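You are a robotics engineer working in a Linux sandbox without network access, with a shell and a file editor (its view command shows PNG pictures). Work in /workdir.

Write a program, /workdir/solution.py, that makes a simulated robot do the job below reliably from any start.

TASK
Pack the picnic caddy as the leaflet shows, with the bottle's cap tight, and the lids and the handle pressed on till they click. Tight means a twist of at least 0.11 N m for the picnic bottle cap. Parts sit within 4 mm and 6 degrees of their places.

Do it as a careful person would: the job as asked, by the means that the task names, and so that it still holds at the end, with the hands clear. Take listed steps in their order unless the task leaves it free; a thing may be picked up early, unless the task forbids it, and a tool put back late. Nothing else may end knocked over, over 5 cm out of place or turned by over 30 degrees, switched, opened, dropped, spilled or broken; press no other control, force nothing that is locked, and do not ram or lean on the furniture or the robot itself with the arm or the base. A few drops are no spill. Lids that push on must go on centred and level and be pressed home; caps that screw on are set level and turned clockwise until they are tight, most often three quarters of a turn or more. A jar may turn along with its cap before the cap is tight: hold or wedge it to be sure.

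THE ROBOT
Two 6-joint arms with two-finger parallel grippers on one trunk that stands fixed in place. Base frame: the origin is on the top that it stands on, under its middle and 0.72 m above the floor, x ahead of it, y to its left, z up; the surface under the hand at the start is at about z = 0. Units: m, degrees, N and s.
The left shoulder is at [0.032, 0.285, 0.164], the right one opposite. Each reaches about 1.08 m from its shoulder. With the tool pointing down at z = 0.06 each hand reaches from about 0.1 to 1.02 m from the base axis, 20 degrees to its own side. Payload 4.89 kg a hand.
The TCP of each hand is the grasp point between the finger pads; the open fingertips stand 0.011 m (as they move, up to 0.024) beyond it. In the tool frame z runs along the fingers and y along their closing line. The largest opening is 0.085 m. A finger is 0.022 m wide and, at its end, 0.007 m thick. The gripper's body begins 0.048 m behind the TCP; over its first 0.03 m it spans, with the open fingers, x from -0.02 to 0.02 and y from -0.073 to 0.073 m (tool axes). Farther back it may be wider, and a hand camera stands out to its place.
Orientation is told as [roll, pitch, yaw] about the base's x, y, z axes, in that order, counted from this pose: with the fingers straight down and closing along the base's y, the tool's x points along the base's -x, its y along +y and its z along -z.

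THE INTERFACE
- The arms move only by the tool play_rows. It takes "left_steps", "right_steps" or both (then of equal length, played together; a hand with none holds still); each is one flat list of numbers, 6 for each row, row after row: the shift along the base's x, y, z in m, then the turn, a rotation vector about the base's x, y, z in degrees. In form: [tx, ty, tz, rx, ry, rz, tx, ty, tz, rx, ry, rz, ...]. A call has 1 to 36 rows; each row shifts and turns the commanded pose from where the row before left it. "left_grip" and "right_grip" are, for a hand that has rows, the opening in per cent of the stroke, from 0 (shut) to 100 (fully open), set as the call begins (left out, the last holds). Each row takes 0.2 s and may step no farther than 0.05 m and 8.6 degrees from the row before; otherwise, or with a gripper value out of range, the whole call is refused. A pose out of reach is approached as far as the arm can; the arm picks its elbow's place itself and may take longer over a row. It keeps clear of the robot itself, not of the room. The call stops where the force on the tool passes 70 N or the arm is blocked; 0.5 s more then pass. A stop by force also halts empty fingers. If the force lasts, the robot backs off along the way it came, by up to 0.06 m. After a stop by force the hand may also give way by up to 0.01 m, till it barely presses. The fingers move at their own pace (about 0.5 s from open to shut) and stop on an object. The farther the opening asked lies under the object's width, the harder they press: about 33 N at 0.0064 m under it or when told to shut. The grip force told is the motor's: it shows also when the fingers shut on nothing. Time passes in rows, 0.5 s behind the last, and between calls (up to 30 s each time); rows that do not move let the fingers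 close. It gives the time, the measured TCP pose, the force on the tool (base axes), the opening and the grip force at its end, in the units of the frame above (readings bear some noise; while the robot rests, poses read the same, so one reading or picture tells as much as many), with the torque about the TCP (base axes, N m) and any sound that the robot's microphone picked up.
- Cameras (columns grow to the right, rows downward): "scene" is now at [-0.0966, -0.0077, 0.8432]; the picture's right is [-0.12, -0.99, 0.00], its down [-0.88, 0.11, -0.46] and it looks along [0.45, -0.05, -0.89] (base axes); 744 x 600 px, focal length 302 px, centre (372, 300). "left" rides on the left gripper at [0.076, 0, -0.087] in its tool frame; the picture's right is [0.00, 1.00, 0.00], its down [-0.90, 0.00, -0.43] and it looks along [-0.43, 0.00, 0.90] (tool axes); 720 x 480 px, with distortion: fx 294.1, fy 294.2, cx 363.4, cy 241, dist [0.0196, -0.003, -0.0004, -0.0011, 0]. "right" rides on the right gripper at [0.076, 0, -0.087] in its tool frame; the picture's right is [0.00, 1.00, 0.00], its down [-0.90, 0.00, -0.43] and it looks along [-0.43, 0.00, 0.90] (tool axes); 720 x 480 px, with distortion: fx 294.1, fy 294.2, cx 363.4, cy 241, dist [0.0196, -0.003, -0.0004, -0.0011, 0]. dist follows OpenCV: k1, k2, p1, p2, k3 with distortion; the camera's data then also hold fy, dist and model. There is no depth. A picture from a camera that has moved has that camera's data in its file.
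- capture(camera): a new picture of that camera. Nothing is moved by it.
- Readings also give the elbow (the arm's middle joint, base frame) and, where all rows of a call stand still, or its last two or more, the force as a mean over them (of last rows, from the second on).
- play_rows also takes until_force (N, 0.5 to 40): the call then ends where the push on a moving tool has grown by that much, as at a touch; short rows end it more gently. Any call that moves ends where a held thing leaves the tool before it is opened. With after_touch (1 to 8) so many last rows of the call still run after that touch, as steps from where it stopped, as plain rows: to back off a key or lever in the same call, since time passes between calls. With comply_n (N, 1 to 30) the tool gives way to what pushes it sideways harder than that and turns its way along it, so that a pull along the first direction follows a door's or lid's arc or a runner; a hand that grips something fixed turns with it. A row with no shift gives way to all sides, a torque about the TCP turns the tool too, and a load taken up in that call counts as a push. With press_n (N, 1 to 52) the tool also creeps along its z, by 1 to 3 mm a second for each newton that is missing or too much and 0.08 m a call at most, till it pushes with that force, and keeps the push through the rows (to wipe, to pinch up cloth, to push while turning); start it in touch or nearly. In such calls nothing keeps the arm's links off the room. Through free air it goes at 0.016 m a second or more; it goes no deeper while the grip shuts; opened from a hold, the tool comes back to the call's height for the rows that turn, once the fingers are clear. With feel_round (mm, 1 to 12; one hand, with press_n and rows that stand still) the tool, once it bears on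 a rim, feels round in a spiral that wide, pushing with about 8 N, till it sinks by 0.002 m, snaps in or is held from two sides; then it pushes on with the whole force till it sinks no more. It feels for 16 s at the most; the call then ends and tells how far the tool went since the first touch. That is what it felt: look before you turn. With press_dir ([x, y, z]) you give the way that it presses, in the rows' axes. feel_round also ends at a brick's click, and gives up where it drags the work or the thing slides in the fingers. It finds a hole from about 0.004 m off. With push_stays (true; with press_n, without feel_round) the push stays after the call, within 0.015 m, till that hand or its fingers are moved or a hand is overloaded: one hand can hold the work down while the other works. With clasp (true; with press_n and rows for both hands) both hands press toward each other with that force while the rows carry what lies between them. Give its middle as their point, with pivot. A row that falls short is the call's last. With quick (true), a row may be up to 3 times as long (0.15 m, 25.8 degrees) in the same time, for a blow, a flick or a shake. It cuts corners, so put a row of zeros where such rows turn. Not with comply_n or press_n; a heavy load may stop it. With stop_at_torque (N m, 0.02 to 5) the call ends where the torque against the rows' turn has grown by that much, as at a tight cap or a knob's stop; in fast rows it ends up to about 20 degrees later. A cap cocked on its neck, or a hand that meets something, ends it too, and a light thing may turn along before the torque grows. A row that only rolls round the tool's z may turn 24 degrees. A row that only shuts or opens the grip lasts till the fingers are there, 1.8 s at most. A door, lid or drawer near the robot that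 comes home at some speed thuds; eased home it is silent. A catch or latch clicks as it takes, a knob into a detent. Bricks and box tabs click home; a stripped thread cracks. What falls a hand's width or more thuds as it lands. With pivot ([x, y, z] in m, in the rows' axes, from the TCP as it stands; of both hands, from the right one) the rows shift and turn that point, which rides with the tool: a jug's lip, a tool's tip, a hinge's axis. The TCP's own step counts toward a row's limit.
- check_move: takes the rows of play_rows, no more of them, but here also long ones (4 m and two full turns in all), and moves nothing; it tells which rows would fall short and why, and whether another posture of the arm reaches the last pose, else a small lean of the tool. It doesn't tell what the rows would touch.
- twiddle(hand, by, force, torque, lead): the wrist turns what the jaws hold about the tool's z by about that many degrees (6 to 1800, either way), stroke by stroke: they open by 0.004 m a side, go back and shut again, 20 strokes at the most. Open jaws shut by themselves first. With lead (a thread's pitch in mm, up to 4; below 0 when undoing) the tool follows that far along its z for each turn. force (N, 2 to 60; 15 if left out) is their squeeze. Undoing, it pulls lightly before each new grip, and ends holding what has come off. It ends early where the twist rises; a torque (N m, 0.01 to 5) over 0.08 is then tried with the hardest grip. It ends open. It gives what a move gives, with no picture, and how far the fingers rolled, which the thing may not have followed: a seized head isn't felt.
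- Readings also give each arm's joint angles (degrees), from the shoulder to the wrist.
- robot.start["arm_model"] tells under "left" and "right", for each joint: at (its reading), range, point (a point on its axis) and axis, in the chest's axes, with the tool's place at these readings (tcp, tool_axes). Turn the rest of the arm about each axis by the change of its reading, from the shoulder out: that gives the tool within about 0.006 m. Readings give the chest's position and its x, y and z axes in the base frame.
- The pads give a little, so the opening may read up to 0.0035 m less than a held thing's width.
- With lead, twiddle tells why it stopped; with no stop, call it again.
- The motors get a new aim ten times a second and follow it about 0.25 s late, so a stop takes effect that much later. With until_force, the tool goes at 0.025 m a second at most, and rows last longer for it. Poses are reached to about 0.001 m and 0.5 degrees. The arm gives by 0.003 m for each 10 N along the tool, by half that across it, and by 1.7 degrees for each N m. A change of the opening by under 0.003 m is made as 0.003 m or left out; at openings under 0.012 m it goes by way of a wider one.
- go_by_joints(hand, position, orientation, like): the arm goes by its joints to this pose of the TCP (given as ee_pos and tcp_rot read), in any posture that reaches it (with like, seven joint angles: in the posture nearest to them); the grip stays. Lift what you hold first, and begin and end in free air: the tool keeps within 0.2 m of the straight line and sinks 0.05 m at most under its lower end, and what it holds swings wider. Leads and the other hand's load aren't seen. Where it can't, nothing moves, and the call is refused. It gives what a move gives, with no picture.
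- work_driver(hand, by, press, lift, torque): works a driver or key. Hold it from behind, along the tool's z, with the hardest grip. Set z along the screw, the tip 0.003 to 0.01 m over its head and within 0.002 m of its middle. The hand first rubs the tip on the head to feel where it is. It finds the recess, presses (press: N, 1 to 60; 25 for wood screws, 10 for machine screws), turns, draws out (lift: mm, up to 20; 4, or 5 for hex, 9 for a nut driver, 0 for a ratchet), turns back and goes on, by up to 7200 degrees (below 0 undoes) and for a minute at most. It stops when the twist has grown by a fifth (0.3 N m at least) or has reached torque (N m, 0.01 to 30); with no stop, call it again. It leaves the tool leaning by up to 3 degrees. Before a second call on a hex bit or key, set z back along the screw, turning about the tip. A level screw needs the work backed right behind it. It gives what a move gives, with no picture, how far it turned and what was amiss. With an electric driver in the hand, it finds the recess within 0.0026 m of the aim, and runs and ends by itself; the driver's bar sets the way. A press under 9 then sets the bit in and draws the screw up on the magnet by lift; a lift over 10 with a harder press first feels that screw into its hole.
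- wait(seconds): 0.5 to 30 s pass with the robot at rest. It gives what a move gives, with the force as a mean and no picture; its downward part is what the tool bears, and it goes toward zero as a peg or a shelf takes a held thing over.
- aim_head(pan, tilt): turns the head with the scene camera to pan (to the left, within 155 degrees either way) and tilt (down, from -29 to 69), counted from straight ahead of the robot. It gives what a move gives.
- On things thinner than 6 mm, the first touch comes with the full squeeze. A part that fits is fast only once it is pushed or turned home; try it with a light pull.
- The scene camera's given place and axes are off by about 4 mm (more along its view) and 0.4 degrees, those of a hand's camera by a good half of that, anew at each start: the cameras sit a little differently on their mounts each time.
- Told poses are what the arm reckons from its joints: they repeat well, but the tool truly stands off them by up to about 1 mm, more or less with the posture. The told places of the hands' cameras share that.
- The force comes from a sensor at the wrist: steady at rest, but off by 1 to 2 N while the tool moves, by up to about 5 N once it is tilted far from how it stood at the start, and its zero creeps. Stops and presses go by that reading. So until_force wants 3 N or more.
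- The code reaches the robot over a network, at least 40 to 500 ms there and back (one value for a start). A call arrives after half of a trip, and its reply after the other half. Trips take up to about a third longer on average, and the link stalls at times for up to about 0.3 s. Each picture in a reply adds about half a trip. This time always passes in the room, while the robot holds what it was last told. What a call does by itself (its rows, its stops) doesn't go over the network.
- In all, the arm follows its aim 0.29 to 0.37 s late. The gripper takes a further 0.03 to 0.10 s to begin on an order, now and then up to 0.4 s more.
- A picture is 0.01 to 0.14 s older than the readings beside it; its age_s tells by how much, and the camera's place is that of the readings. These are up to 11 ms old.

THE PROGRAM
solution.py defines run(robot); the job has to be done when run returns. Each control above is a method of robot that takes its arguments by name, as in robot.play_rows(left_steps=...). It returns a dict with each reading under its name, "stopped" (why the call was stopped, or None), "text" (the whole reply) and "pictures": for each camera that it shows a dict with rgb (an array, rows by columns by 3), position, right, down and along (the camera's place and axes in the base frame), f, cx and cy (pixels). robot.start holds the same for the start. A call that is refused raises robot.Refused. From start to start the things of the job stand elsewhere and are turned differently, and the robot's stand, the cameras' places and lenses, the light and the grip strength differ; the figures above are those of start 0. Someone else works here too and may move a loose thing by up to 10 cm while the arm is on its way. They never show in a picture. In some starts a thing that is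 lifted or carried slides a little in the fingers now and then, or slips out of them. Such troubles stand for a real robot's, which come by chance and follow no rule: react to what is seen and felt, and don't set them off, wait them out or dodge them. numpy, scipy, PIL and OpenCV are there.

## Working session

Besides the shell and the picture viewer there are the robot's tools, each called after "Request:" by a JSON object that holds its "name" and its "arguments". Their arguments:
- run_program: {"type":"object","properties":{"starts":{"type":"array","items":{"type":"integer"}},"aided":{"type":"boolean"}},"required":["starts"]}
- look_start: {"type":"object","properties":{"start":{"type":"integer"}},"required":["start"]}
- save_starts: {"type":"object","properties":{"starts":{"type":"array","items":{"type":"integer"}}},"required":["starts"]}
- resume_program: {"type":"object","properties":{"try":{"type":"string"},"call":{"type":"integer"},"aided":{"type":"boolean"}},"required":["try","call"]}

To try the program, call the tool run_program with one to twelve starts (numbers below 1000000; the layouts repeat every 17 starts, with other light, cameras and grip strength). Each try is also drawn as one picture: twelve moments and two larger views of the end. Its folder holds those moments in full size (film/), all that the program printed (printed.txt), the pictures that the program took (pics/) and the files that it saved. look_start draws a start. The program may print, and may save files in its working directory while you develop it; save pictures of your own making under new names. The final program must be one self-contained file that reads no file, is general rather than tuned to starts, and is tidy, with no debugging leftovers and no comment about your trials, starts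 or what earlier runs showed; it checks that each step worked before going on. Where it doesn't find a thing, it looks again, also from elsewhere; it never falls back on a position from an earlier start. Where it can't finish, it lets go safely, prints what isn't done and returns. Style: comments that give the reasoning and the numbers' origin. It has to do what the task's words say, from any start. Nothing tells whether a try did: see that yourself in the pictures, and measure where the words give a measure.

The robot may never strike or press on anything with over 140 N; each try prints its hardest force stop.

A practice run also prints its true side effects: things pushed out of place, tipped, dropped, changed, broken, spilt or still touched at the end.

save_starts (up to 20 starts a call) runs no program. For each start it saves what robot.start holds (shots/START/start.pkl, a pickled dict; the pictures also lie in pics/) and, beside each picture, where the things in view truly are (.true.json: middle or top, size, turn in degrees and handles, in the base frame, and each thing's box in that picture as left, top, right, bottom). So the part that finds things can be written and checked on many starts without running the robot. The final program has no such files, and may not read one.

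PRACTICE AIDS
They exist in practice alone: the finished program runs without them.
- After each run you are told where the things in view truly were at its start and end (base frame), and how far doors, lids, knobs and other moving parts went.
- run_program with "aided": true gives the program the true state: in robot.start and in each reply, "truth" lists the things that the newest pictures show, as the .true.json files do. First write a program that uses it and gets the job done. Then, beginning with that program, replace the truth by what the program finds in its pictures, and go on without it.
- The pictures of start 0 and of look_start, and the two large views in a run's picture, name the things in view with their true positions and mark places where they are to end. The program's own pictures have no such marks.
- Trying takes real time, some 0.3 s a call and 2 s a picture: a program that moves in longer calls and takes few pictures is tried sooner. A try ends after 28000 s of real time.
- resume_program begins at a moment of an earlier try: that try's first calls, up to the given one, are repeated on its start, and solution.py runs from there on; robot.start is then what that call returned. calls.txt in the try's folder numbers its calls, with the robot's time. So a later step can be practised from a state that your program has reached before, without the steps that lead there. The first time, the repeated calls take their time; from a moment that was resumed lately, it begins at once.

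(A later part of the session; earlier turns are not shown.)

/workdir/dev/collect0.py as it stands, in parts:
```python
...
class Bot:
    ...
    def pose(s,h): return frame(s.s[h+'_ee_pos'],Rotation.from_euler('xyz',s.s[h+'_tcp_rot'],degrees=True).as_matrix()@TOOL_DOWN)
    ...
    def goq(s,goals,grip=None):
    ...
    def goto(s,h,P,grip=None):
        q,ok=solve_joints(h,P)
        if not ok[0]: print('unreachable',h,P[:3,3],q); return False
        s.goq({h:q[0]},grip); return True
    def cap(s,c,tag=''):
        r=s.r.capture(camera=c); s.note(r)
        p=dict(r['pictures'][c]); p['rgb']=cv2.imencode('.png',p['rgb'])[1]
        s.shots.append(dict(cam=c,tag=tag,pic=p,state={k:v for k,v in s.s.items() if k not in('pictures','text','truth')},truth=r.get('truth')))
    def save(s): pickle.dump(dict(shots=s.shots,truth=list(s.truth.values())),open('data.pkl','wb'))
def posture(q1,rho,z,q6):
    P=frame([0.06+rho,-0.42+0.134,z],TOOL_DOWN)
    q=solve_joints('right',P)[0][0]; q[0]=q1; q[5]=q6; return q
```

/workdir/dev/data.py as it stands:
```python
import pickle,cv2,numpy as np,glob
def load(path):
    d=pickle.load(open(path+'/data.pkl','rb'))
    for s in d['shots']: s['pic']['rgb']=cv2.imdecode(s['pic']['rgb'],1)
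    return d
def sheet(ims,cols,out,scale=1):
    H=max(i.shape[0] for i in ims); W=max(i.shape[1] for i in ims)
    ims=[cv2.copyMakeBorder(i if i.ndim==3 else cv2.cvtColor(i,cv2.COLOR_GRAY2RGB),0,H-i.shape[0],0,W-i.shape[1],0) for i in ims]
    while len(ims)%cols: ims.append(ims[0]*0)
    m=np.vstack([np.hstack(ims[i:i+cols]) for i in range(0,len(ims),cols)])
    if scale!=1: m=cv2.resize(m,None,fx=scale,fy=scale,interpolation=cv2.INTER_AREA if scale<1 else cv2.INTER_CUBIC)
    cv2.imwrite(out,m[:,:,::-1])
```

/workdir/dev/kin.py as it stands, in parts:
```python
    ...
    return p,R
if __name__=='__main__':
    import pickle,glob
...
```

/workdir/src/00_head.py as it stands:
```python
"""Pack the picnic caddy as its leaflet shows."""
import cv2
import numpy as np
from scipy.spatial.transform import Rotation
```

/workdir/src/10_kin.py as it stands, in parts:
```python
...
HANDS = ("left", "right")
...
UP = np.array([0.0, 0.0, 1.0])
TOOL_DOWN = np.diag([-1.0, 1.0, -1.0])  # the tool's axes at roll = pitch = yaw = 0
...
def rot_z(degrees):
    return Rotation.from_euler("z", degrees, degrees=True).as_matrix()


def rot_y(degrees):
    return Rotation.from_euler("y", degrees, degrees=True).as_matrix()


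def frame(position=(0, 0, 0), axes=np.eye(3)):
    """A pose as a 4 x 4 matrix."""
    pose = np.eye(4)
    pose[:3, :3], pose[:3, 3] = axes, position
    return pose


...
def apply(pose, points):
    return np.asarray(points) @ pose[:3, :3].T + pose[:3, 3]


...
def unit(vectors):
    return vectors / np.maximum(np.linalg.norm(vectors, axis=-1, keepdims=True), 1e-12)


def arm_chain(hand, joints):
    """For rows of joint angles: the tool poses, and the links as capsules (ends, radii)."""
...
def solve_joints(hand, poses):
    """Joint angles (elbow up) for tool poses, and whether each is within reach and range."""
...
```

```bash
cd /workdir
cd dev; python3 -c "
from data import *
for r in sorted(glob.glob('../runs/00[56]*')):
    d=load(r); o=[]
    for c in ('left','right'):
        v=[]
        for s in d['shots']:
            if s['cam']==c and s['tag']=='survey':
                g=cv2.cvtColor(s['pic']['rgb'],cv2.COLOR_RGB2GRAY).astype(np.float32)
                a=cv2.GaussianBlur(g,(0,0),0.5); b=cv2.GaussianBlur(g,(0,0),1.5)
                m=lambda x:np.percentile(np.hypot(cv2.Sobel(x,-1,1,0),cv2.Sobel(x,-1,0,1)),99.7)
                v.append([m(a)/m(b),np.median(np.abs(g-b)),*np.median(s['pic']['rgb'][:280].reshape(-1,3),0)])
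        o.append(np.round(np.mean(v,0),2))
    print(r[8:],*o)
"
```

```text
005_start1 [  1.77   0.73 112.67 114.5  111.5 ] [  1.91   1.14 123.67 119.67 116.5 ]
005_start2 [  1.73   0.66 139.5  130.5  126.17] [  1.67   0.76 139.33 135.   131.5 ]
005_start3 [  1.84   0.75 118.17 114.17 105.5 ] [  1.49   0.65 116.33 116.5  108.67]
005_start4 [  1.72   0.95 142.   131.17 125.83] [  1.66   1.27 158.83 155.33 148.  ]
005_start5 [  1.52   0.64 111.67 117.33 122.33] [  1.66   1.77 126.67 119.83 117.5 ]
005_start6 [  1.83   1.44 135.83 123.83 117.17] [  1.79   1.08 124.67 118.17 107.  ]
005_start7 [  1.56   0.77 118.5  117.67 117.83] [  1.87   1.23 125.   127.33 123.67]
005_start8 [  1.49   1.32 151.17 144.83 138.5 ] [  1.58   0.78 133.17 132.   122.83]
005_start9 [  1.57   1.63 105.   107.83 111.  ] [  1.76   0.75 109.5  110.17 111.  ]
006_start10 [  1.83   0.97 115.17 114.67 110.  ] [  1.43   1.67 119.33 111.5  103.67]
006_start11 [  1.87   1.15 130.   126.83 121.  ] [  1.69   1.33 139.   138.   131.5 ]
006_start13 [  1.79   0.66 120.5  108.67 100.83] [  1.48   0.81 114.   105.    98.  ]
006_start14 [  1.82   1.7  144.83 147.5  143.5 ] [  1.63   1.41 145.   143.   134.5 ]
006_start15 [  1.71   1.04 121.83 124.17 125.83] [  1.84   1.34 118.   115.33 110.  ]
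006_start16 [  1.76   1.17 108.83 104.5   97.5 ] [  1.58   1.11 114.83 114.17 105.17]
006_start17 [  1.56   1.   130.33 132.   133.33] [  1.64   1.4  127.33 122.33 119.17]
006_start29 [  1.47   1.23  94.83  97.33 101.67] [  1.62   1.65 100.83  98.33 100.67]
```

```bash
cd /workdir; cat > dev/look.py <<'E'
def cam_pose(eye,target,roll=0):
    """tool pose whose camera is at eye and has target ~8 deg above the picture's middle; roll 0 = camera below the tool"""
    eye=np.array(eye,float); d=unit(np.array(target)-eye)
    r=np.cross(UP,d); r=unit(r) if np.linalg.norm(r)>1e-3 else np.array([0,1.,0])
    dn=np.cross(d,r)
    C=np.stack([r,dn,d],1)@rot_z(roll)@Rotation.from_euler('x',-10,degrees=True).as_matrix()
    CT=np.array([[0,1,0],[-0.903,0,-0.43],[-0.43,0,0.903]]).T
    R=Rotation.from_matrix(C@CT.T).as_matrix()
    return frame(eye-R@[0.076,0,-0.087],R)
E
cat > dev/run_close.py <<'E'
def run(robot):
    b=Bot(robot)
    up={}
    for h in HANDS:
        P=b.pose(h); P[2,3]=0.37; up[h]=solve_joints(h,P)[0][0]
    b.goq(up)
    b.goq({h:posture(2,0.36,0.37,0) for h in HANDS})
    for h,tag,via,P in PLAN():
        if via is not None:
            for v in via: b.goto(h,v)
        if b.goto(h,P): 
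            b.cap(h,tag)
    # the left hand shows itself to the right camera
    b.goq({h:posture(2,0.36,0.37,0) for h in HANDS})
    b.goto('right',cam_pose([0.36,-0.16,0.36],[0.5,0.05,0.36]))
    for yaw in (-34,56,146):
        for g in ((100,55,0) if yaw==56 else (55,)):
            b.goto('left',frame([0.5,0.05,0.30],rot_z(yaw)@TOOL_DOWN),g)
            b.s=robot.wait(seconds=1); b.cap('right','grip'); b.cap('left','self')
    b.save()
def PLAN():
    T=lambda x,y,z,yaw=0,p=0: frame([x,y,z],rot_z(yaw)@rot_y(p)@TOOL_DOWN)
    return [
     ('right','caddy',None,cam_pose([0.405,-0.218,0.22],[0.409,-0.218,0.0],90)),
     ('right','caddy',None,cam_pose([0.35,-0.218,0.2],[0.409,-0.218,0.0],0)),
     ('right','caddy',None,T(0.46,-0.218,0.10)),
     ('right','caddy',None,T(0.409,-0.16,0.10,90)),
     ('right','bottle',[T(0.42,-0.25,0.25)],cam_pose([0.40,-0.26,0.16],[0.581,-0.327,0.10])),
     ('right','bottle',[T(0.42,-0.25,0.3)],T(0.60,-0.327,0.225)),
     ('right','handle',[T(0.42,-0.3,0.3),T(0.42,-0.33,0.25,-90)],cam_pose([0.42,-0.37,0.16],[0.42,-0.55,0.11])),
     ('right','handle',[T(0.42,-0.33,0.33,-90)],T(0.38,-0.55,0.27,0,-20)),
     ('right','cutlery',[T(0.42,-0.53,0.35),T(0.36,-0.53,0.3,-160)],T(0.31,-0.53,0.25,-175)),
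     ('right','cutlery',None,T(0.27,-0.53,0.25,-175)),
     ('left','tub',[T(0.40,0.3,0.3)],T(0.44,0.303,0.12)),
     ('left','tub',None,cam_pose([0.31,0.27,0.10],[0.421,0.303,0.035])),
     ('left','beaker',[T(0.40,0.3,0.3),T(0.45,0.0,0.3)],T(0.52,-0.04,0.14)),
     ('left','beaker',None,cam_pose([0.41,-0.01,0.11],[0.52,-0.04,0.035])),
     ('left','post',[T(0.40,0.1,0.3),T(0.35,0.1,0.3,-140)],cam_pose([0.3,0.2,0.25],[0,0,0.2])),
    ]
E
cat src/00_head.py src/10_kin.py dev/collect0.py dev/look.py dev/run_close.py > solution.py
python3 - <<'E'
import sys; sys.path.insert(0,'/workdir')
from solution import *
for h,tag,via,P in PLAN():
    for X in (via or [])+[P]:
        q,ok=solve_joints(h,X); L=arm_chain(h,q)[1][0]
        print(h,tag,X[:3,3].round(3),q.round(),ok,'wrist',L[7,0].round(2),L[5,0].round(2))
print(solve_joints('right',cam_pose([0.36,-0.16,0.36],[0.5,0.05,0.36])),cam_pose([0.36,-0.16,0.36],[0.5,0.05,0.36])[:3,3])
for yaw in (-34,56,146): print(solve_joints('left',frame([0.5,0.05,0.30],rot_z(yaw)@TOOL_DOWN)))
E
```

```text
right caddy [ 0.407 -0.268  0.116] [[ -8. -12. 138. 124.  75.  82.]] [ True] wrist [ 0.4  -0.34  0.37] [ 0.28 -0.46  0.35]
right caddy [ 0.427 -0.218  0.114] [[ 10.  -3. 129. 128.  90.  10.]] [ True] wrist [ 0.42 -0.22  0.38] [ 0.35 -0.38  0.35]
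right caddy [ 0.46  -0.218  0.1  ] [[  9.   3. 126. 129.  90.   9.]] [ True] wrist [ 0.46 -0.22  0.36] [ 0.39 -0.38  0.34]
right caddy [ 0.409 -0.16   0.1  ] [[ 19.   1. 128. 129.  90. -71.]] [ True] wrist [ 0.41 -0.16  0.36] [ 0.36 -0.33  0.34]
right bottle [ 0.42 -0.25  0.25] [[  6. -15. 117. 102.  90.   6.]] [ True] wrist [ 0.42 -0.25  0.51] [ 0.33 -0.41  0.49]
right bottle [ 0.507 -0.3    0.177] [[ 12.   9. 146. 208. 117.  19.]] [ True] wrist [ 0.3  -0.22  0.32] [ 0.29 -0.39  0.23]
right bottle [ 0.42 -0.25  0.3 ] [[  6. -16. 110.  94.  90.   6.]] [ True] wrist [ 0.42 -0.25  0.56] [ 0.33 -0.41  0.54]
right bottle [ 0.6   -0.327  0.225] [[ -4.   8. 100. 108.  90.  -4.]] [ True] wrist [ 0.6  -0.33  0.49] [ 0.49 -0.47  0.47]
right handle [ 0.42 -0.3   0.3 ] [[ -2. -19. 112.  94.  90.  -2.]] [ True] wrist [ 0.42 -0.3   0.56] [ 0.31 -0.44  0.54]
right handle [ 0.42 -0.33  0.25] [[ -7. -19. 120. 101.  90.  83.]] [ True] wrist [ 0.42 -0.33  0.51] [ 0.3  -0.46  0.49]
right handle [ 0.42  -0.484  0.18 ] [[  2.  -2. 137. 133. 149.  93.]] [ True] wrist [ 0.42 -0.26  0.32] [ 0.32 -0.43  0.31]
right handle [ 0.42 -0.33  0.33] [[ -7. -20. 109.  89.  90.  83.]] [ True] wrist [ 0.42 -0.33  0.59] [ 0.3  -0.46  0.57]
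right handle [ 0.38 -0.55  0.27] [[-58. -37. 131. 105.  73. -57.]] [ True] wrist [ 0.29 -0.55  0.52] [ 0.12 -0.54  0.48]
right cutlery [ 0.42 -0.53  0.35] [[-38. -19. 105.  86.  90. -38.]] [ True] wrist [ 0.42 -0.53  0.61] [ 0.25 -0.58  0.59]
right cutlery [ 0.36 -0.53  0.3 ] [[-45. -28. 118.  89.  90. 115.]] [ True] wrist [ 0.36 -0.53  0.56] [ 0.19 -0.56  0.54]
right cutlery [ 0.31 -0.53  0.25] [[-53. -37. 129.  92.  90. 122.]] [ True] wrist [ 0.31 -0.53  0.51] [ 0.13 -0.54  0.49]
right cutlery [ 0.27 -0.53  0.25] [[-62. -44. 131.  87.  90. 113.]] [ True] wrist [ 0.27 -0.53  0.51] [ 0.09 -0.51  0.49]
left tub [0.4 0.3 0.3] [[ -2. -22. 114.  92.  90.  -2.]] [ True] wrist [0.4  0.3  0.56] [0.29 0.44 0.54]
left tub [0.44  0.303 0.12 ] [[ -3.  -6. 131. 125.  90.  -3.]] [ True] wrist [0.44 0.3  0.38] [0.33 0.45 0.36]
left tub [0.421 0.303 0.093] [[  9.  10. 160. 212. 108.  19.]] [ True] wrist [0.24 0.25 0.28] [0.21 0.41 0.2 ]
left beaker [0.4 0.3 0.3] [[ -2. -22. 114.  92.  90.  -2.]] [ True] wrist [0.4  0.3  0.56] [0.29 0.44 0.54]
left beaker [0.45 0.   0.3 ] [[34.  9. 87. 96. 90. 34.]] [ True] wrist [0.45 0.   0.56] [0.45 0.18 0.54]
left beaker [ 0.52 -0.04  0.14] [[ 33.  25.  90. 115.  90.  33.]] [ True] wrist [ 0.52 -0.04  0.4 ] [0.52 0.14 0.38]
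left beaker [ 0.52  -0.04   0.095] [[ 39.  28. 117. 184. 105.  18.]] [ True] wrist [0.35 0.01 0.29] [0.4  0.17 0.21]
left post [0.4 0.1 0.3] [[ 27.  -6. 102.  97.  90.  27.]] [ True] wrist [0.4  0.1  0.56] [0.38 0.28 0.54]
left post [0.35 0.1  0.3 ] [[  30.  -11.  107.   96.   90. -110.]] [ True] wrist [0.35 0.1  0.56] [0.34 0.28 0.54]
left post [0.208 0.139 0.285] [[   4.  -11.  117.   45.   56. -163.]] [ True] wrist [0.41 0.27 0.39] [0.36 0.41 0.47]
(array([[  4.50500711, -20.74015409, 137.76423065, 182.92110472,
         40.75912045, -18.72027909]]), array([ True])) [ 0.41775204 -0.07337194  0.41005279]
(array([[26.58186763,  9.37349581, 86.64856097, 96.02205677, 90.        ,
        -7.41813237]]), array([ True]))
(array([[26.58186763,  9.37349581, 86.64856097, 96.02205677, 90.        ,
        82.58186763]]), array([ True]))
(array([[ 26.58186763,   9.37349581,  86.64856097,  96.02205677,
         90.        , 172.58186763]]), array([False]))
```

```bash
cd /workdir; sed -i 's/cam_pose(\[0.31,0.27,0.10\]/cam_pose([0.31,0.27,0.13]/; s/cam_pose(\[0.41,-0.01,0.11\]/cam_pose([0.41,-0.01,0.13]/; s/cam_pose(\[0.42,-0.37,0.16\]/cam_pose([0.42,-0.35,0.17]/; s/for yaw in (-34,56,146)/for yaw in (-124,-34,56)/' dev/run_close.py; cat src/00_head.py src/10_kin.py dev/collect0.py dev/look.py dev/run_close.py > solution.py
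```

```text
(no output)
```

Request:
{"name": "run_program", "arguments": {"starts": [1], "aided": true}}

```text
start 1: the program ran to its end; ended at 110 s after 66 calls; force stops 0; side effects: none; picture: runs/007_start1/film.png
truly, at the start (base frame, m): picnic caddy middle [0.409, -0.218, 0.018], turned -178.0 degrees; small picnic tub middle [0.12, -0.075, 0.025], turned 101.0 degrees; medium picnic tub middle [0.349, 0.121, 0.03], turned -72.0 degrees; large picnic tub middle [0.421, 0.303, 0.035], turned 23.0 degrees; picnic bottle middle [0.581, -0.327, 0.083], turned -168.0 degrees; picnic beaker middle [0.175, -0.519, 0.034], turned 170.0 degrees; picnic beaker middle [0.52, -0.04, 0.034], turned -69.0 degrees; picnic fork middle [0.283, -0.556, 0.074], turned -90.0 degrees; picnic spoon middle [0.278, -0.504, 0.073], turned -90.0 degrees; small tub lid middle [0.47, 0.098, 0.007], turned -95.0 degrees; medium tub lid middle [0.328, -0.052, 0.007], turned -73.0 degrees; large tub lid middle [0.253, 0.118, 0.007], turned 6.0 degrees; picnic bottle cap middle [0.182, -0.323, 0.011], turned -147.0 degrees; caddy handle middle [0.42, -0.55, 0.108], turned -90.0 degrees; leaflet middle [0.681, 0.017, 0.133], turned -91.0 degrees; picnic gift box middle [0.71, -0.7, 0.105], turned -86.0 degrees
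truly, at the end (base frame, m): picnic caddy middle [0.409, -0.218, 0.018], turned -178.0 degrees; small picnic tub middle [0.12, -0.075, 0.025], turned 101.0 degrees; medium picnic tub middle [0.349, 0.121, 0.03], turned -72.0 degrees; large picnic tub middle [0.421, 0.303, 0.035], turned 23.0 degrees; picnic bottle middle [0.581, -0.327, 0.083], turned -168.0 degrees; picnic beaker middle [0.175, -0.519, 0.034], turned 170.0 degrees; picnic beaker middle [0.495, 0.03, 0.034], turned -72.0 degrees; picnic fork middle [0.283, -0.556, 0.074], turned -90.0 degrees; picnic spoon middle [0.278, -0.504, 0.073], turned -90.0 degrees; small tub lid middle [0.47, 0.098, 0.007], turned -95.0 degrees; medium tub lid middle [0.328, -0.052, 0.007], turned -73.0 degrees; large tub lid middle [0.253, 0.118, 0.007], turned 6.0 degrees; picnic bottle cap middle [0.182, -0.323, 0.011], turned -147.0 degrees; caddy handle middle [0.42, -0.55, 0.108], turned -90.0 degrees; leaflet middle [0.681, 0.017, 0.133], turned -91.0 degrees
```

```bash
cd /workdir/dev; cat ../runs/007_start1/printed.txt; python3 -c "
from data import *
d=load('../runs/007_start1')
for i,s in enumerate(d['shots']):
    print(i,s['cam'],s['tag'],s['state']['time_s'],[t['centre'] for t in s['truth'] if 'beaker' in t['name']])
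S=d['shots']
sheet([S[i]['pic']['rgb'] for i in (0,2,4,5,6,7,8,9)],2,'/tmp/a.png')
sheet([S[i]['pic']['rgb'] for i in (10,11,12,13,14,15,17,21)],2,'/tmp/b.png')
"
```

```text
0 right caddy 8.9 [[0.175, -0.519, 0.034], [0.52, -0.04, 0.034]]
1 right caddy 12.4 [[0.175, -0.519, 0.034], [0.52, -0.04, 0.034]]
2 right caddy 13.8 [[0.175, -0.519, 0.034], [0.52, -0.04, 0.034]]
3 right caddy 17.3 [[0.175, -0.519, 0.034], [0.52, -0.04, 0.034]]
4 right bottle 23.8 [[0.175, -0.519, 0.034], [0.52, -0.04, 0.034]]
5 right bottle 28.9 [[0.175, -0.519, 0.034], [0.52, -0.04, 0.034]]
6 right handle 36.7 [[0.175, -0.519, 0.034], [0.52, -0.04, 0.034]]
7 right handle 43.0 [[0.175, -0.519, 0.034], [0.52, -0.04, 0.034]]
8 right cutlery 51.3 [[0.175, -0.519, 0.034], [0.52, -0.04, 0.034]]
9 right cutlery 52.6 [[0.175, -0.519, 0.034], [0.52, -0.04, 0.034]]
10 left tub 55.8 [[0.175, -0.519, 0.034], [0.52, -0.04, 0.034]]
11 left tub 57.9 [[0.175, -0.519, 0.034], [0.52, -0.04, 0.034]]
12 left beaker 65.4 [[0.175, -0.519, 0.034], [0.52, -0.04, 0.034]]
13 left beaker 67.6 [[0.175, -0.519, 0.034], [0.516, -0.027, 0.034]]
14 left post 77.8 [[0.175, -0.519, 0.034], [0.495, 0.03, 0.034]]
15 right grip 92.7 [[0.175, -0.519, 0.034], [0.495, 0.03, 0.034]]
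16 left self 92.7 [[0.175, -0.519, 0.034], [0.495, 0.03, 0.034]]
17 right grip 97.7 [[0.175, -0.519, 0.034], [0.495, 0.03, 0.034]]
18 left self 97.7 [[0.175, -0.519, 0.034], [0.495, 0.03, 0.034]]
19 right grip 102.9 [[0.175, -0.519, 0.034], [0.495, 0.03, 0.034]]
20 left self 102.9 [[0.175, -0.519, 0.034], [0.495, 0.03, 0.034]]
21 right grip 105.8 [[0.175, -0.519, 0.034], [0.495, 0.03, 0.034]]
22 left self 105.8 [[0.175, -0.519, 0.034], [0.495, 0.03, 0.034]]
23 right grip 109.3 [[0.175, -0.519, 0.034], [0.495, 0.03, 0.034]]
24 left self 109.3 [[0.175, -0.519, 0.034], [0.495, 0.03, 0.034]]
```

View /tmp/a.png

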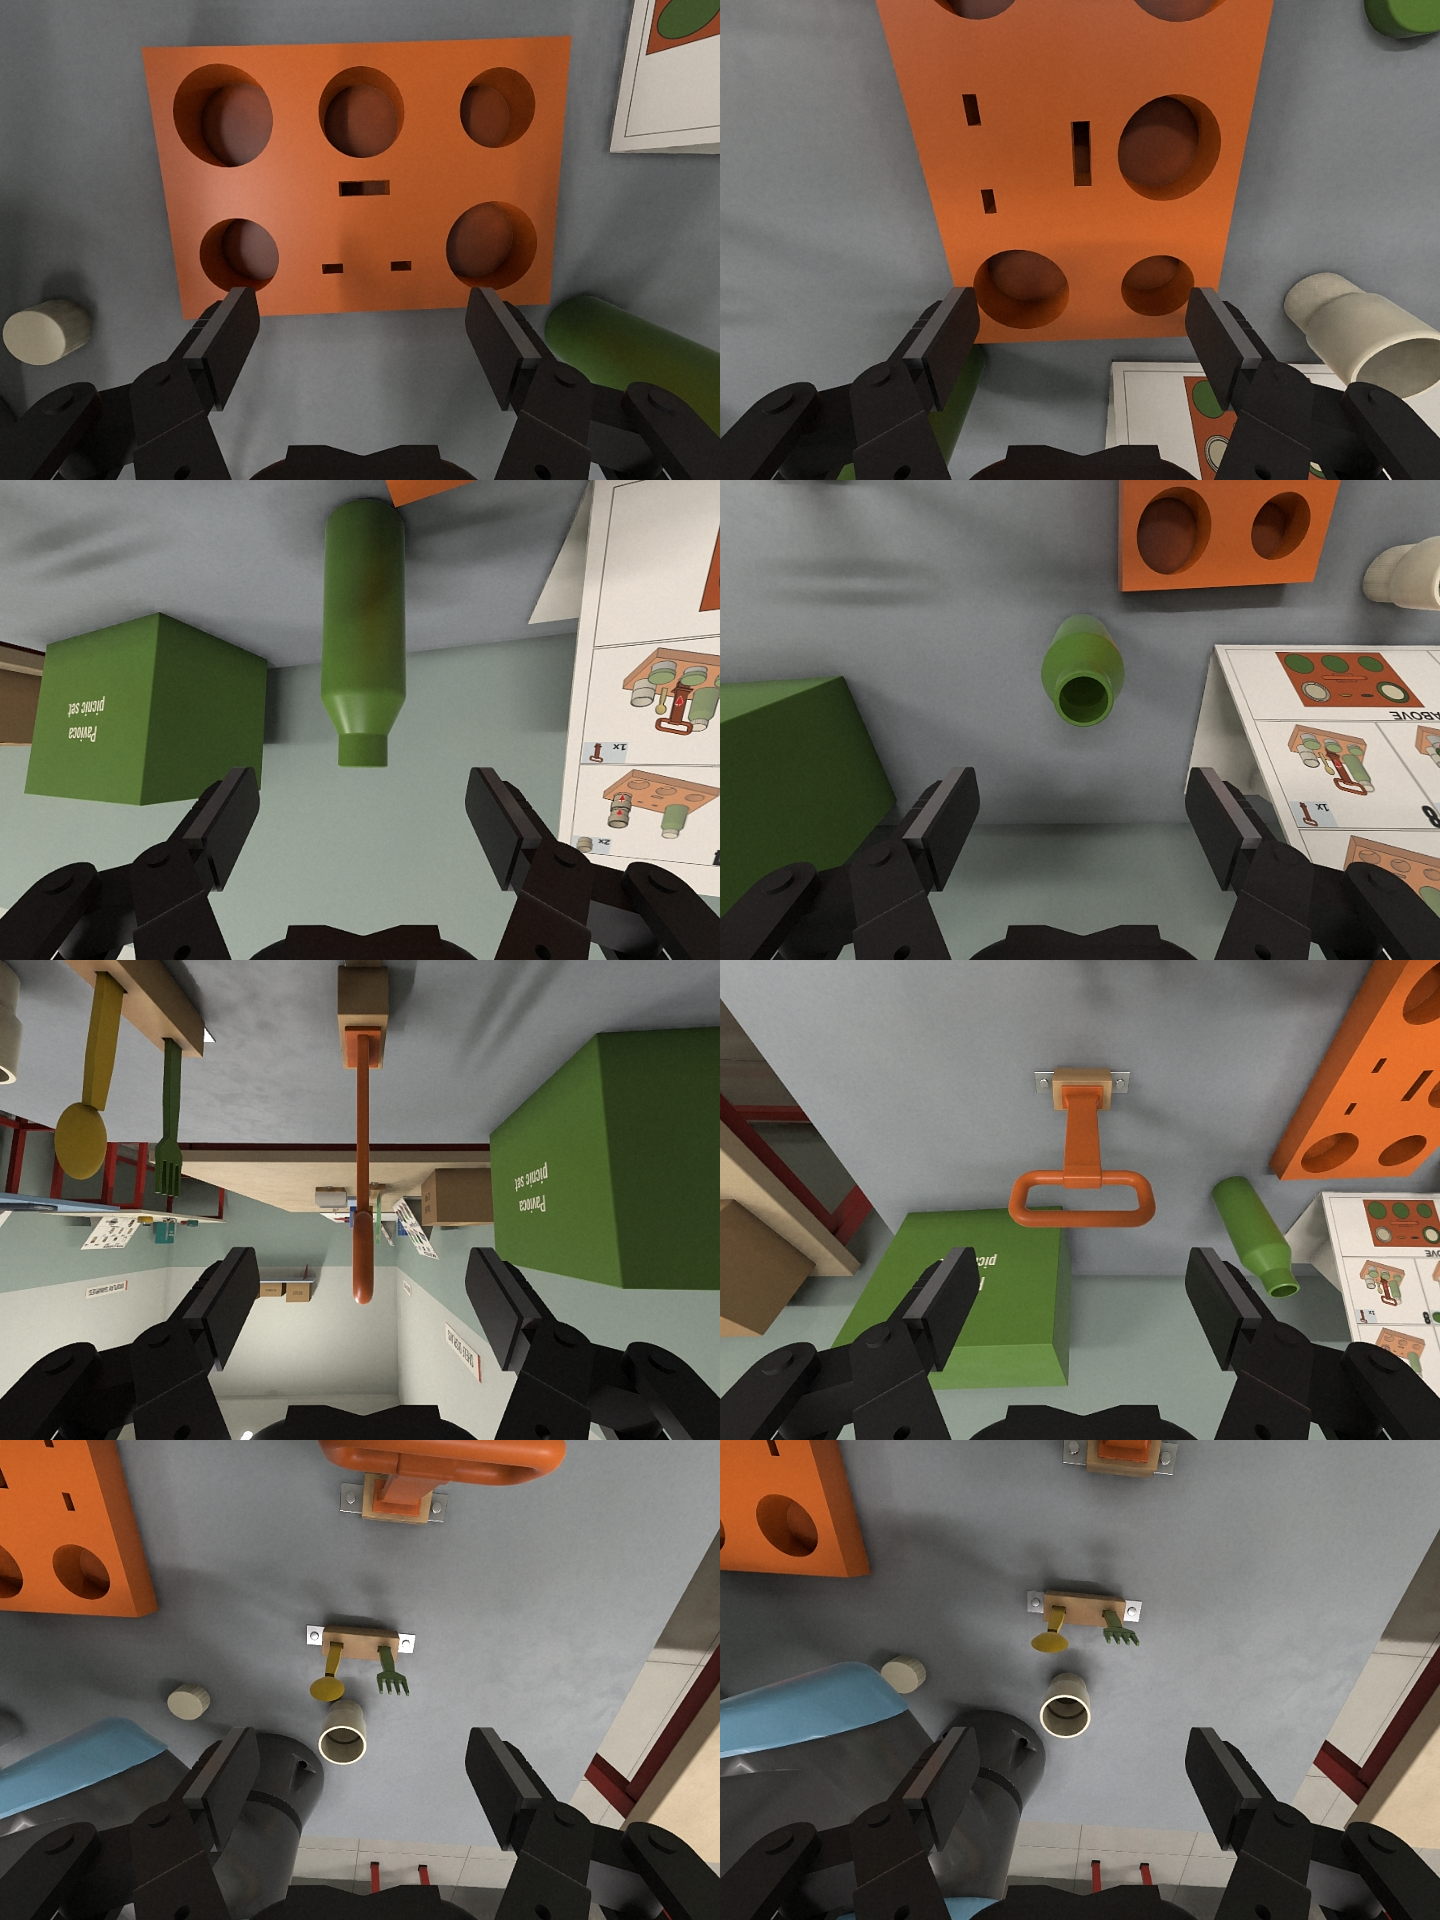

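View /tmp/b.png

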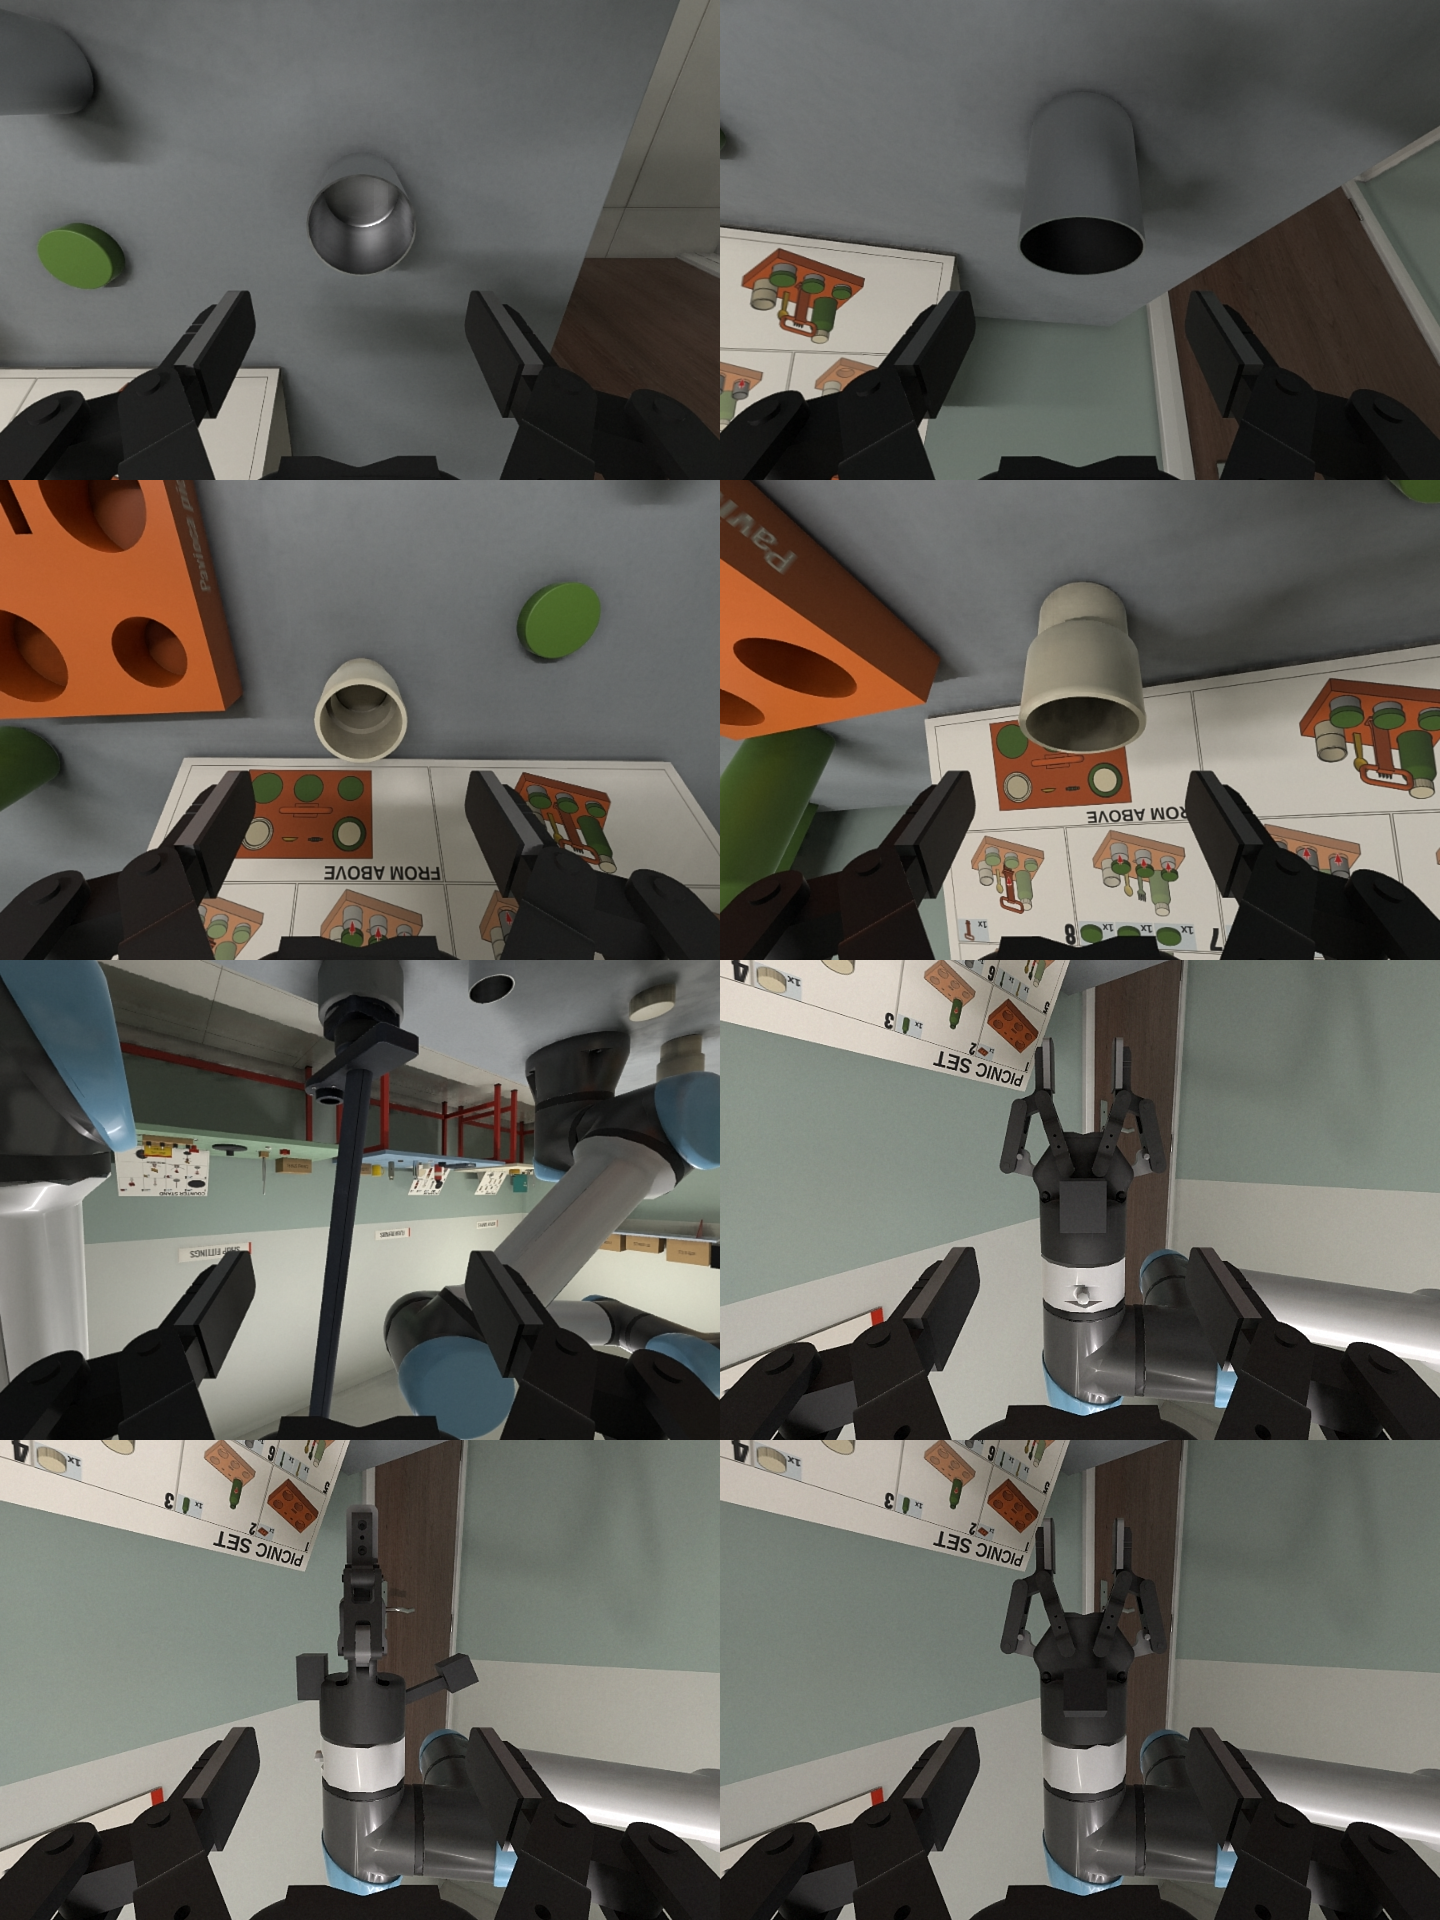

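```bash
cd /workdir
cat > dev/meas0.py <<'E'
import sys; sys.path.insert(0,'/workdir/dev')
exec(open('/workdir/src/00_head.py').read()); exec(open('/workdir/src/10_kin.py').read())
from data import *
from scipy.optimize import least_squares
class V:
    def __init__(s,p):
        s.p=p; s.rgb=p['rgb']; U,_,Vt=np.linalg.svd(np.stack([p['right'],p['down'],p['along']],1)); s.T=frame(p['position'],U@Vt)
        s.K=np.array([[p['f'],0,p['cx']],[0,p.get('fy',p['f']),p['cy']],[0,0,1]]); s.d=np.array(p.get('dist',np.zeros(5)),float)
    def pose(s,c): return s.T@frame(np.array(c[:3])/1000,Rotation.from_rotvec(c[3:6],degrees=True).as_matrix())
    def proj(s,X,c=np.zeros(6)):
        Xc=apply(np.linalg.inv(s.pose(c)),X)
        return cv2.projectPoints(Xc.reshape(-1,1,3),np.zeros(3),np.zeros(3),s.K,s.d)[0].reshape(-1,2)
    def ortho(s,origin,ex,ey,w,h,res,c=np.zeros(6)):
        u,v=np.meshgrid(np.arange(w)*res,np.arange(h)*res)
        X=np.array(origin)+u[...,None]*np.array(ex)+v[...,None]*np.array(ey)
        m=s.proj(X.reshape(-1,3),c).reshape(h,w,2).astype(np.float32)
        return cv2.remap(s.rgb,m[...,0],m[...,1],cv2.INTER_CUBIC)
def grid(im,res,x0,y0,sx,sy,step=10):
    im=im.copy(); h,w=im.shape[:2]; r=res*1000
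    o=im.copy()
    for i in range(-600,900,step):
        u=int(round((i-x0)/r*sx))
        if 0<=u<w: cv2.line(o,(u,0),(u,h),(0,255,255),1); cv2.putText(im,str(i),(u+1,10),0,0.3,(255,255,0),1) if i%(2*step)==0 else 0
        v=int(round((i-y0)/r*sy))
        if 0<=v<h: cv2.line(o,(0,v),(w,v),(0,255,255),1); cv2.putText(im,str(i),(0,v-1),0,0.3,(255,255,0),1)
    return cv2.addWeighted(im,0.8,o,0.2,0)
def circ(cx,cy,r,n=48):
    a=np.arange(n)*2*np.pi/n; N=np.stack([np.cos(a),np.sin(a)],1); return np.array([cx,cy])+r*N,N
def rect(cx,cy,hx,hy,nx,ny,f=0.9):
    P=[];N=[]
    for s in(-1,1):
        for t in np.linspace(-f,f,nx): P.append([cx+t*hx,cy+s*hy]); N.append([0,s])
        for t in np.linspace(-f,f,ny): P.append([cx+s*hx,cy+t*hy]); N.append([s,0])
    return np.array(P),np.array(N,float)
def caddy(g):
    P,N=rect(0,0,g[0],g[1],30,20); P=[P];N=[N]
    for i in range(5):
        p,n=circ(*g[2+3*i:5+3*i]); P.append(p);N.append(-n)
    for i in range(3):
        p,n=rect(*g[17+4*i:21+4*i],8,3,0.6); P.append(p);N.append(-n)
    P=np.vstack(P)/1000;N=np.vstack(N)
    return np.c_[P,np.full(len(P),0.036)],np.c_[N,np.zeros(len(P))]
def measure(v,X,N,c,k):
    p=v.proj(X,c); t=v.proj(X+1e-4*np.cross(N,UP),c)-p; n=unit(np.c_[-t[:,1],t[:,0]])
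    n*=np.sign(((v.proj(X+1e-4*N,c)-p)*n).sum(1))[:,None]
    F=v.rgb[...,0].astype(np.float32)-v.rgb[...,2]
    s=np.arange(-k-1,k+1.01,0.25); m=(p[:,None]+s[None,:,None]*n[:,None]).astype(np.float32)
    pr=cv2.remap(F,m[...,0],m[...,1],cv2.INTER_CUBIC)
    pr=cv2.GaussianBlur(pr,(0,1),2)
    g=pr[:,:-4]-pr[:,4:]; s=s[2:-2]; i=np.clip(g.argmax(1),1,len(s)-2); a=np.arange(len(p))
    l,m0,r=g[a,i-1],g[a,i],g[a,i+1]; off=s[i]+0.25*np.clip(0.5*(l-r)/np.minimum(l-2*m0+r,-1e-6),-1,1)
    ok=(m0>5)&(p[:,0]>5)&(p[:,0]<715)&(p[:,1]>5)&(p[:,1]<275)
    return p+off[:,None]*n,n,ok
if __name__=='__main__':
    S=load('../runs/007_start1')['shots']; S2=load('../runs/005_start1')['shots']
    views=[V(s['pic']) for s in S[:4]]+[V(s['pic']) for s in S2 if s['cam']=='right' and s['tag']=='survey'][:5]
    x=np.r_[409,-218,-178,np.zeros(6),120,80, -76,-48,22.5, 0,-48,25.5, 76,-48,28.5, -82,46,29.5, 82,46,25.5, 0,0,16,4.5, -22,52,7,3.5, 22,52,7,3.5]
    def world(x):
        X,N=caddy(x[9:]); T=frame([x[0]/1000,x[1]/1000,0],rot_z(x[2])); return apply(T,X),N@T[:3,:3].T
    for k in (8,6,4,3,2,2):
        X,N=world(x); M=[measure(v,X,N,x[3:9],k) for v in views]
        def res(x):
            X,_=world(x)
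            return np.concatenate([((v.proj(X,x[3:9])-m)*n).sum(1)[ok] for v,(m,n,ok) in zip(views,M)]+[(x[9:11]-[120,80])*20])
        r=least_squares(res,x,loss='cauchy',f_scale=0.3); x=r.x
    np.set_printoptions(precision=2,suppress=True,linewidth=150)
    print(x[:9],x[9:11],'\n',x[11:26].reshape(5,3),'\n',x[26:].reshape(3,4),np.median(np.abs(r.fun)),len(r.fun))
    X,_=world(x)
    for v,(m,n,ok) in zip(views,M):
        e=((v.proj(X,x[3:9])-m)*n).sum(1)[ok]; A=np.linalg.lstsq(n[ok][abs(e)<1.5],e[abs(e)<1.5],rcond=None)[0]; print(ok.sum(),A,np.median(abs(e)))
    np.save('/tmp/c_right1.npy',x[3:9])
E
cd dev; python3 meas0.py
```

```text
[ 408.6  -218.28 -177.51   -0.42    0.52    1.37    0.05    0.35   -0.2 ] [120.  80.] 
 [[-80.   -42.98  22.07]
 [ -0.09 -43.04  25.11]
 [ 79.91 -43.07  28.12]
 [-79.87  39.93  28.97]
 [ 79.85  40.02  24.39]] 
 [[ -0.15   0.02  15.46   4.33]
 [-22.08  49.95   6.51   3.03]
 [ 21.89  49.98   6.44   3.03]] 0.14494517449021788 3022
325 [0.07 0.11] 0.17094264299233455
209 [-0.08 -0.26] 0.18049778499768485
203 [-0.04 -0.01] 0.1534998891842833
255 [-0.02 -0.05] 0.16061514700466706
404 [-0.05 -0.  ] 0.1291114536360144
406 [0.13 0.14] 0.14003896414308303
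406 [0.05 0.11] 0.10884795746461207
406 [ 0.02 -0.09] 0.12640175233587594
406 [-0.06 -0.12] 0.16724272643074545
```

```bash
cd /workdir/dev; cat > meas1.py <<'E'
from meas0 import *
S=load('../runs/007_start1')['shots']; c=np.load('/tmp/c_right1.npy')
def vert(v,P,ex,half,z0,z1,res,c=np.zeros(6)):
    ex=unit(np.array(ex,float)); w=int(2*half/res); h=int((z1-z0)/res)
    im=v.ortho(np.array([P[0],P[1],z1])-half*ex,ex,-UP,w,h,res,c)
    im=np.clip((im/255.)**0.7*255,0,255).astype(np.uint8)
    return grid(im,res,-half*1000,z1*1000,1,-1)
def facing(v,P): d=np.array(P)-v.T[:2,3]; return [-d[1],d[0],0]
if __name__=='__main__':
    r=0.00025
    v=V(S[4]['pic']); a=vert(v,(0.581,-0.327),facing(v,(0.581,-0.327)),0.04,-0.01,0.22,r,c)
    v=V(S[7]['pic']); b=vert(v,(0.42,-0.55),[0,1,0],0.06,-0.01,0.22,r,c)
    v=V(S[6]['pic']); d=vert(v,(0.42,-0.53),[1,0,0],0.03,-0.01,0.22,r,c)
    e=vert(v,(0.278,-0.53),[0,1,0],0.06,-0.01,0.22,r,c)
    cv2.imwrite('/tmp/a.png',np.hstack([a,b,d,e])[:,:,::-1])
    r=0.0004; out=[]
    for i,ex in ((15,[np.cos(np.radians(-34)),np.sin(np.radians(-34)),0]),(17,[np.cos(np.radians(-34)),np.sin(np.radians(-34)),0]),(19,[np.cos(np.radians(-34)),np.sin(np.radians(-34)),0]),(23,[np.cos(np.radians(-34)),np.sin(np.radians(-34)),0])):
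        v=V(S[i]['pic']); p=S[i]['state']['left_ee_pos']; print(p,S[i]['state']['left_tcp_rot'],S[i]['state']['left_grip_width'])
        ex=np.array(ex); half=0.11 if i==17 else 0.08
        im=v.ortho(np.array(p)+0.17*UP-half*ex,ex,-UP,int(2*half/r),int(0.21/r),r,c); im=np.clip((im/255.)**0.6*255,0,255).astype(np.uint8)
        out.append(grid(im,r,-half*1000,170,1,-1))
    cv2.imwrite('/tmp/b.png',np.hstack(out)[:,:,::-1])
E
python3 meas1.py
```

```text
[0.4999, 0.05, 0.3] [0.1, 0.1, -123.5] 0.0472
[0.5011, 0.0498, 0.2998] [0.1, -0.2, -34.2] 0.0472
[0.4993, 0.0503, 0.3002] [-0.1, 0.1, 56.0] 0.085
[0.5, 0.0495, 0.3] [-0.1, 0.1, 56.0] 0.0
```

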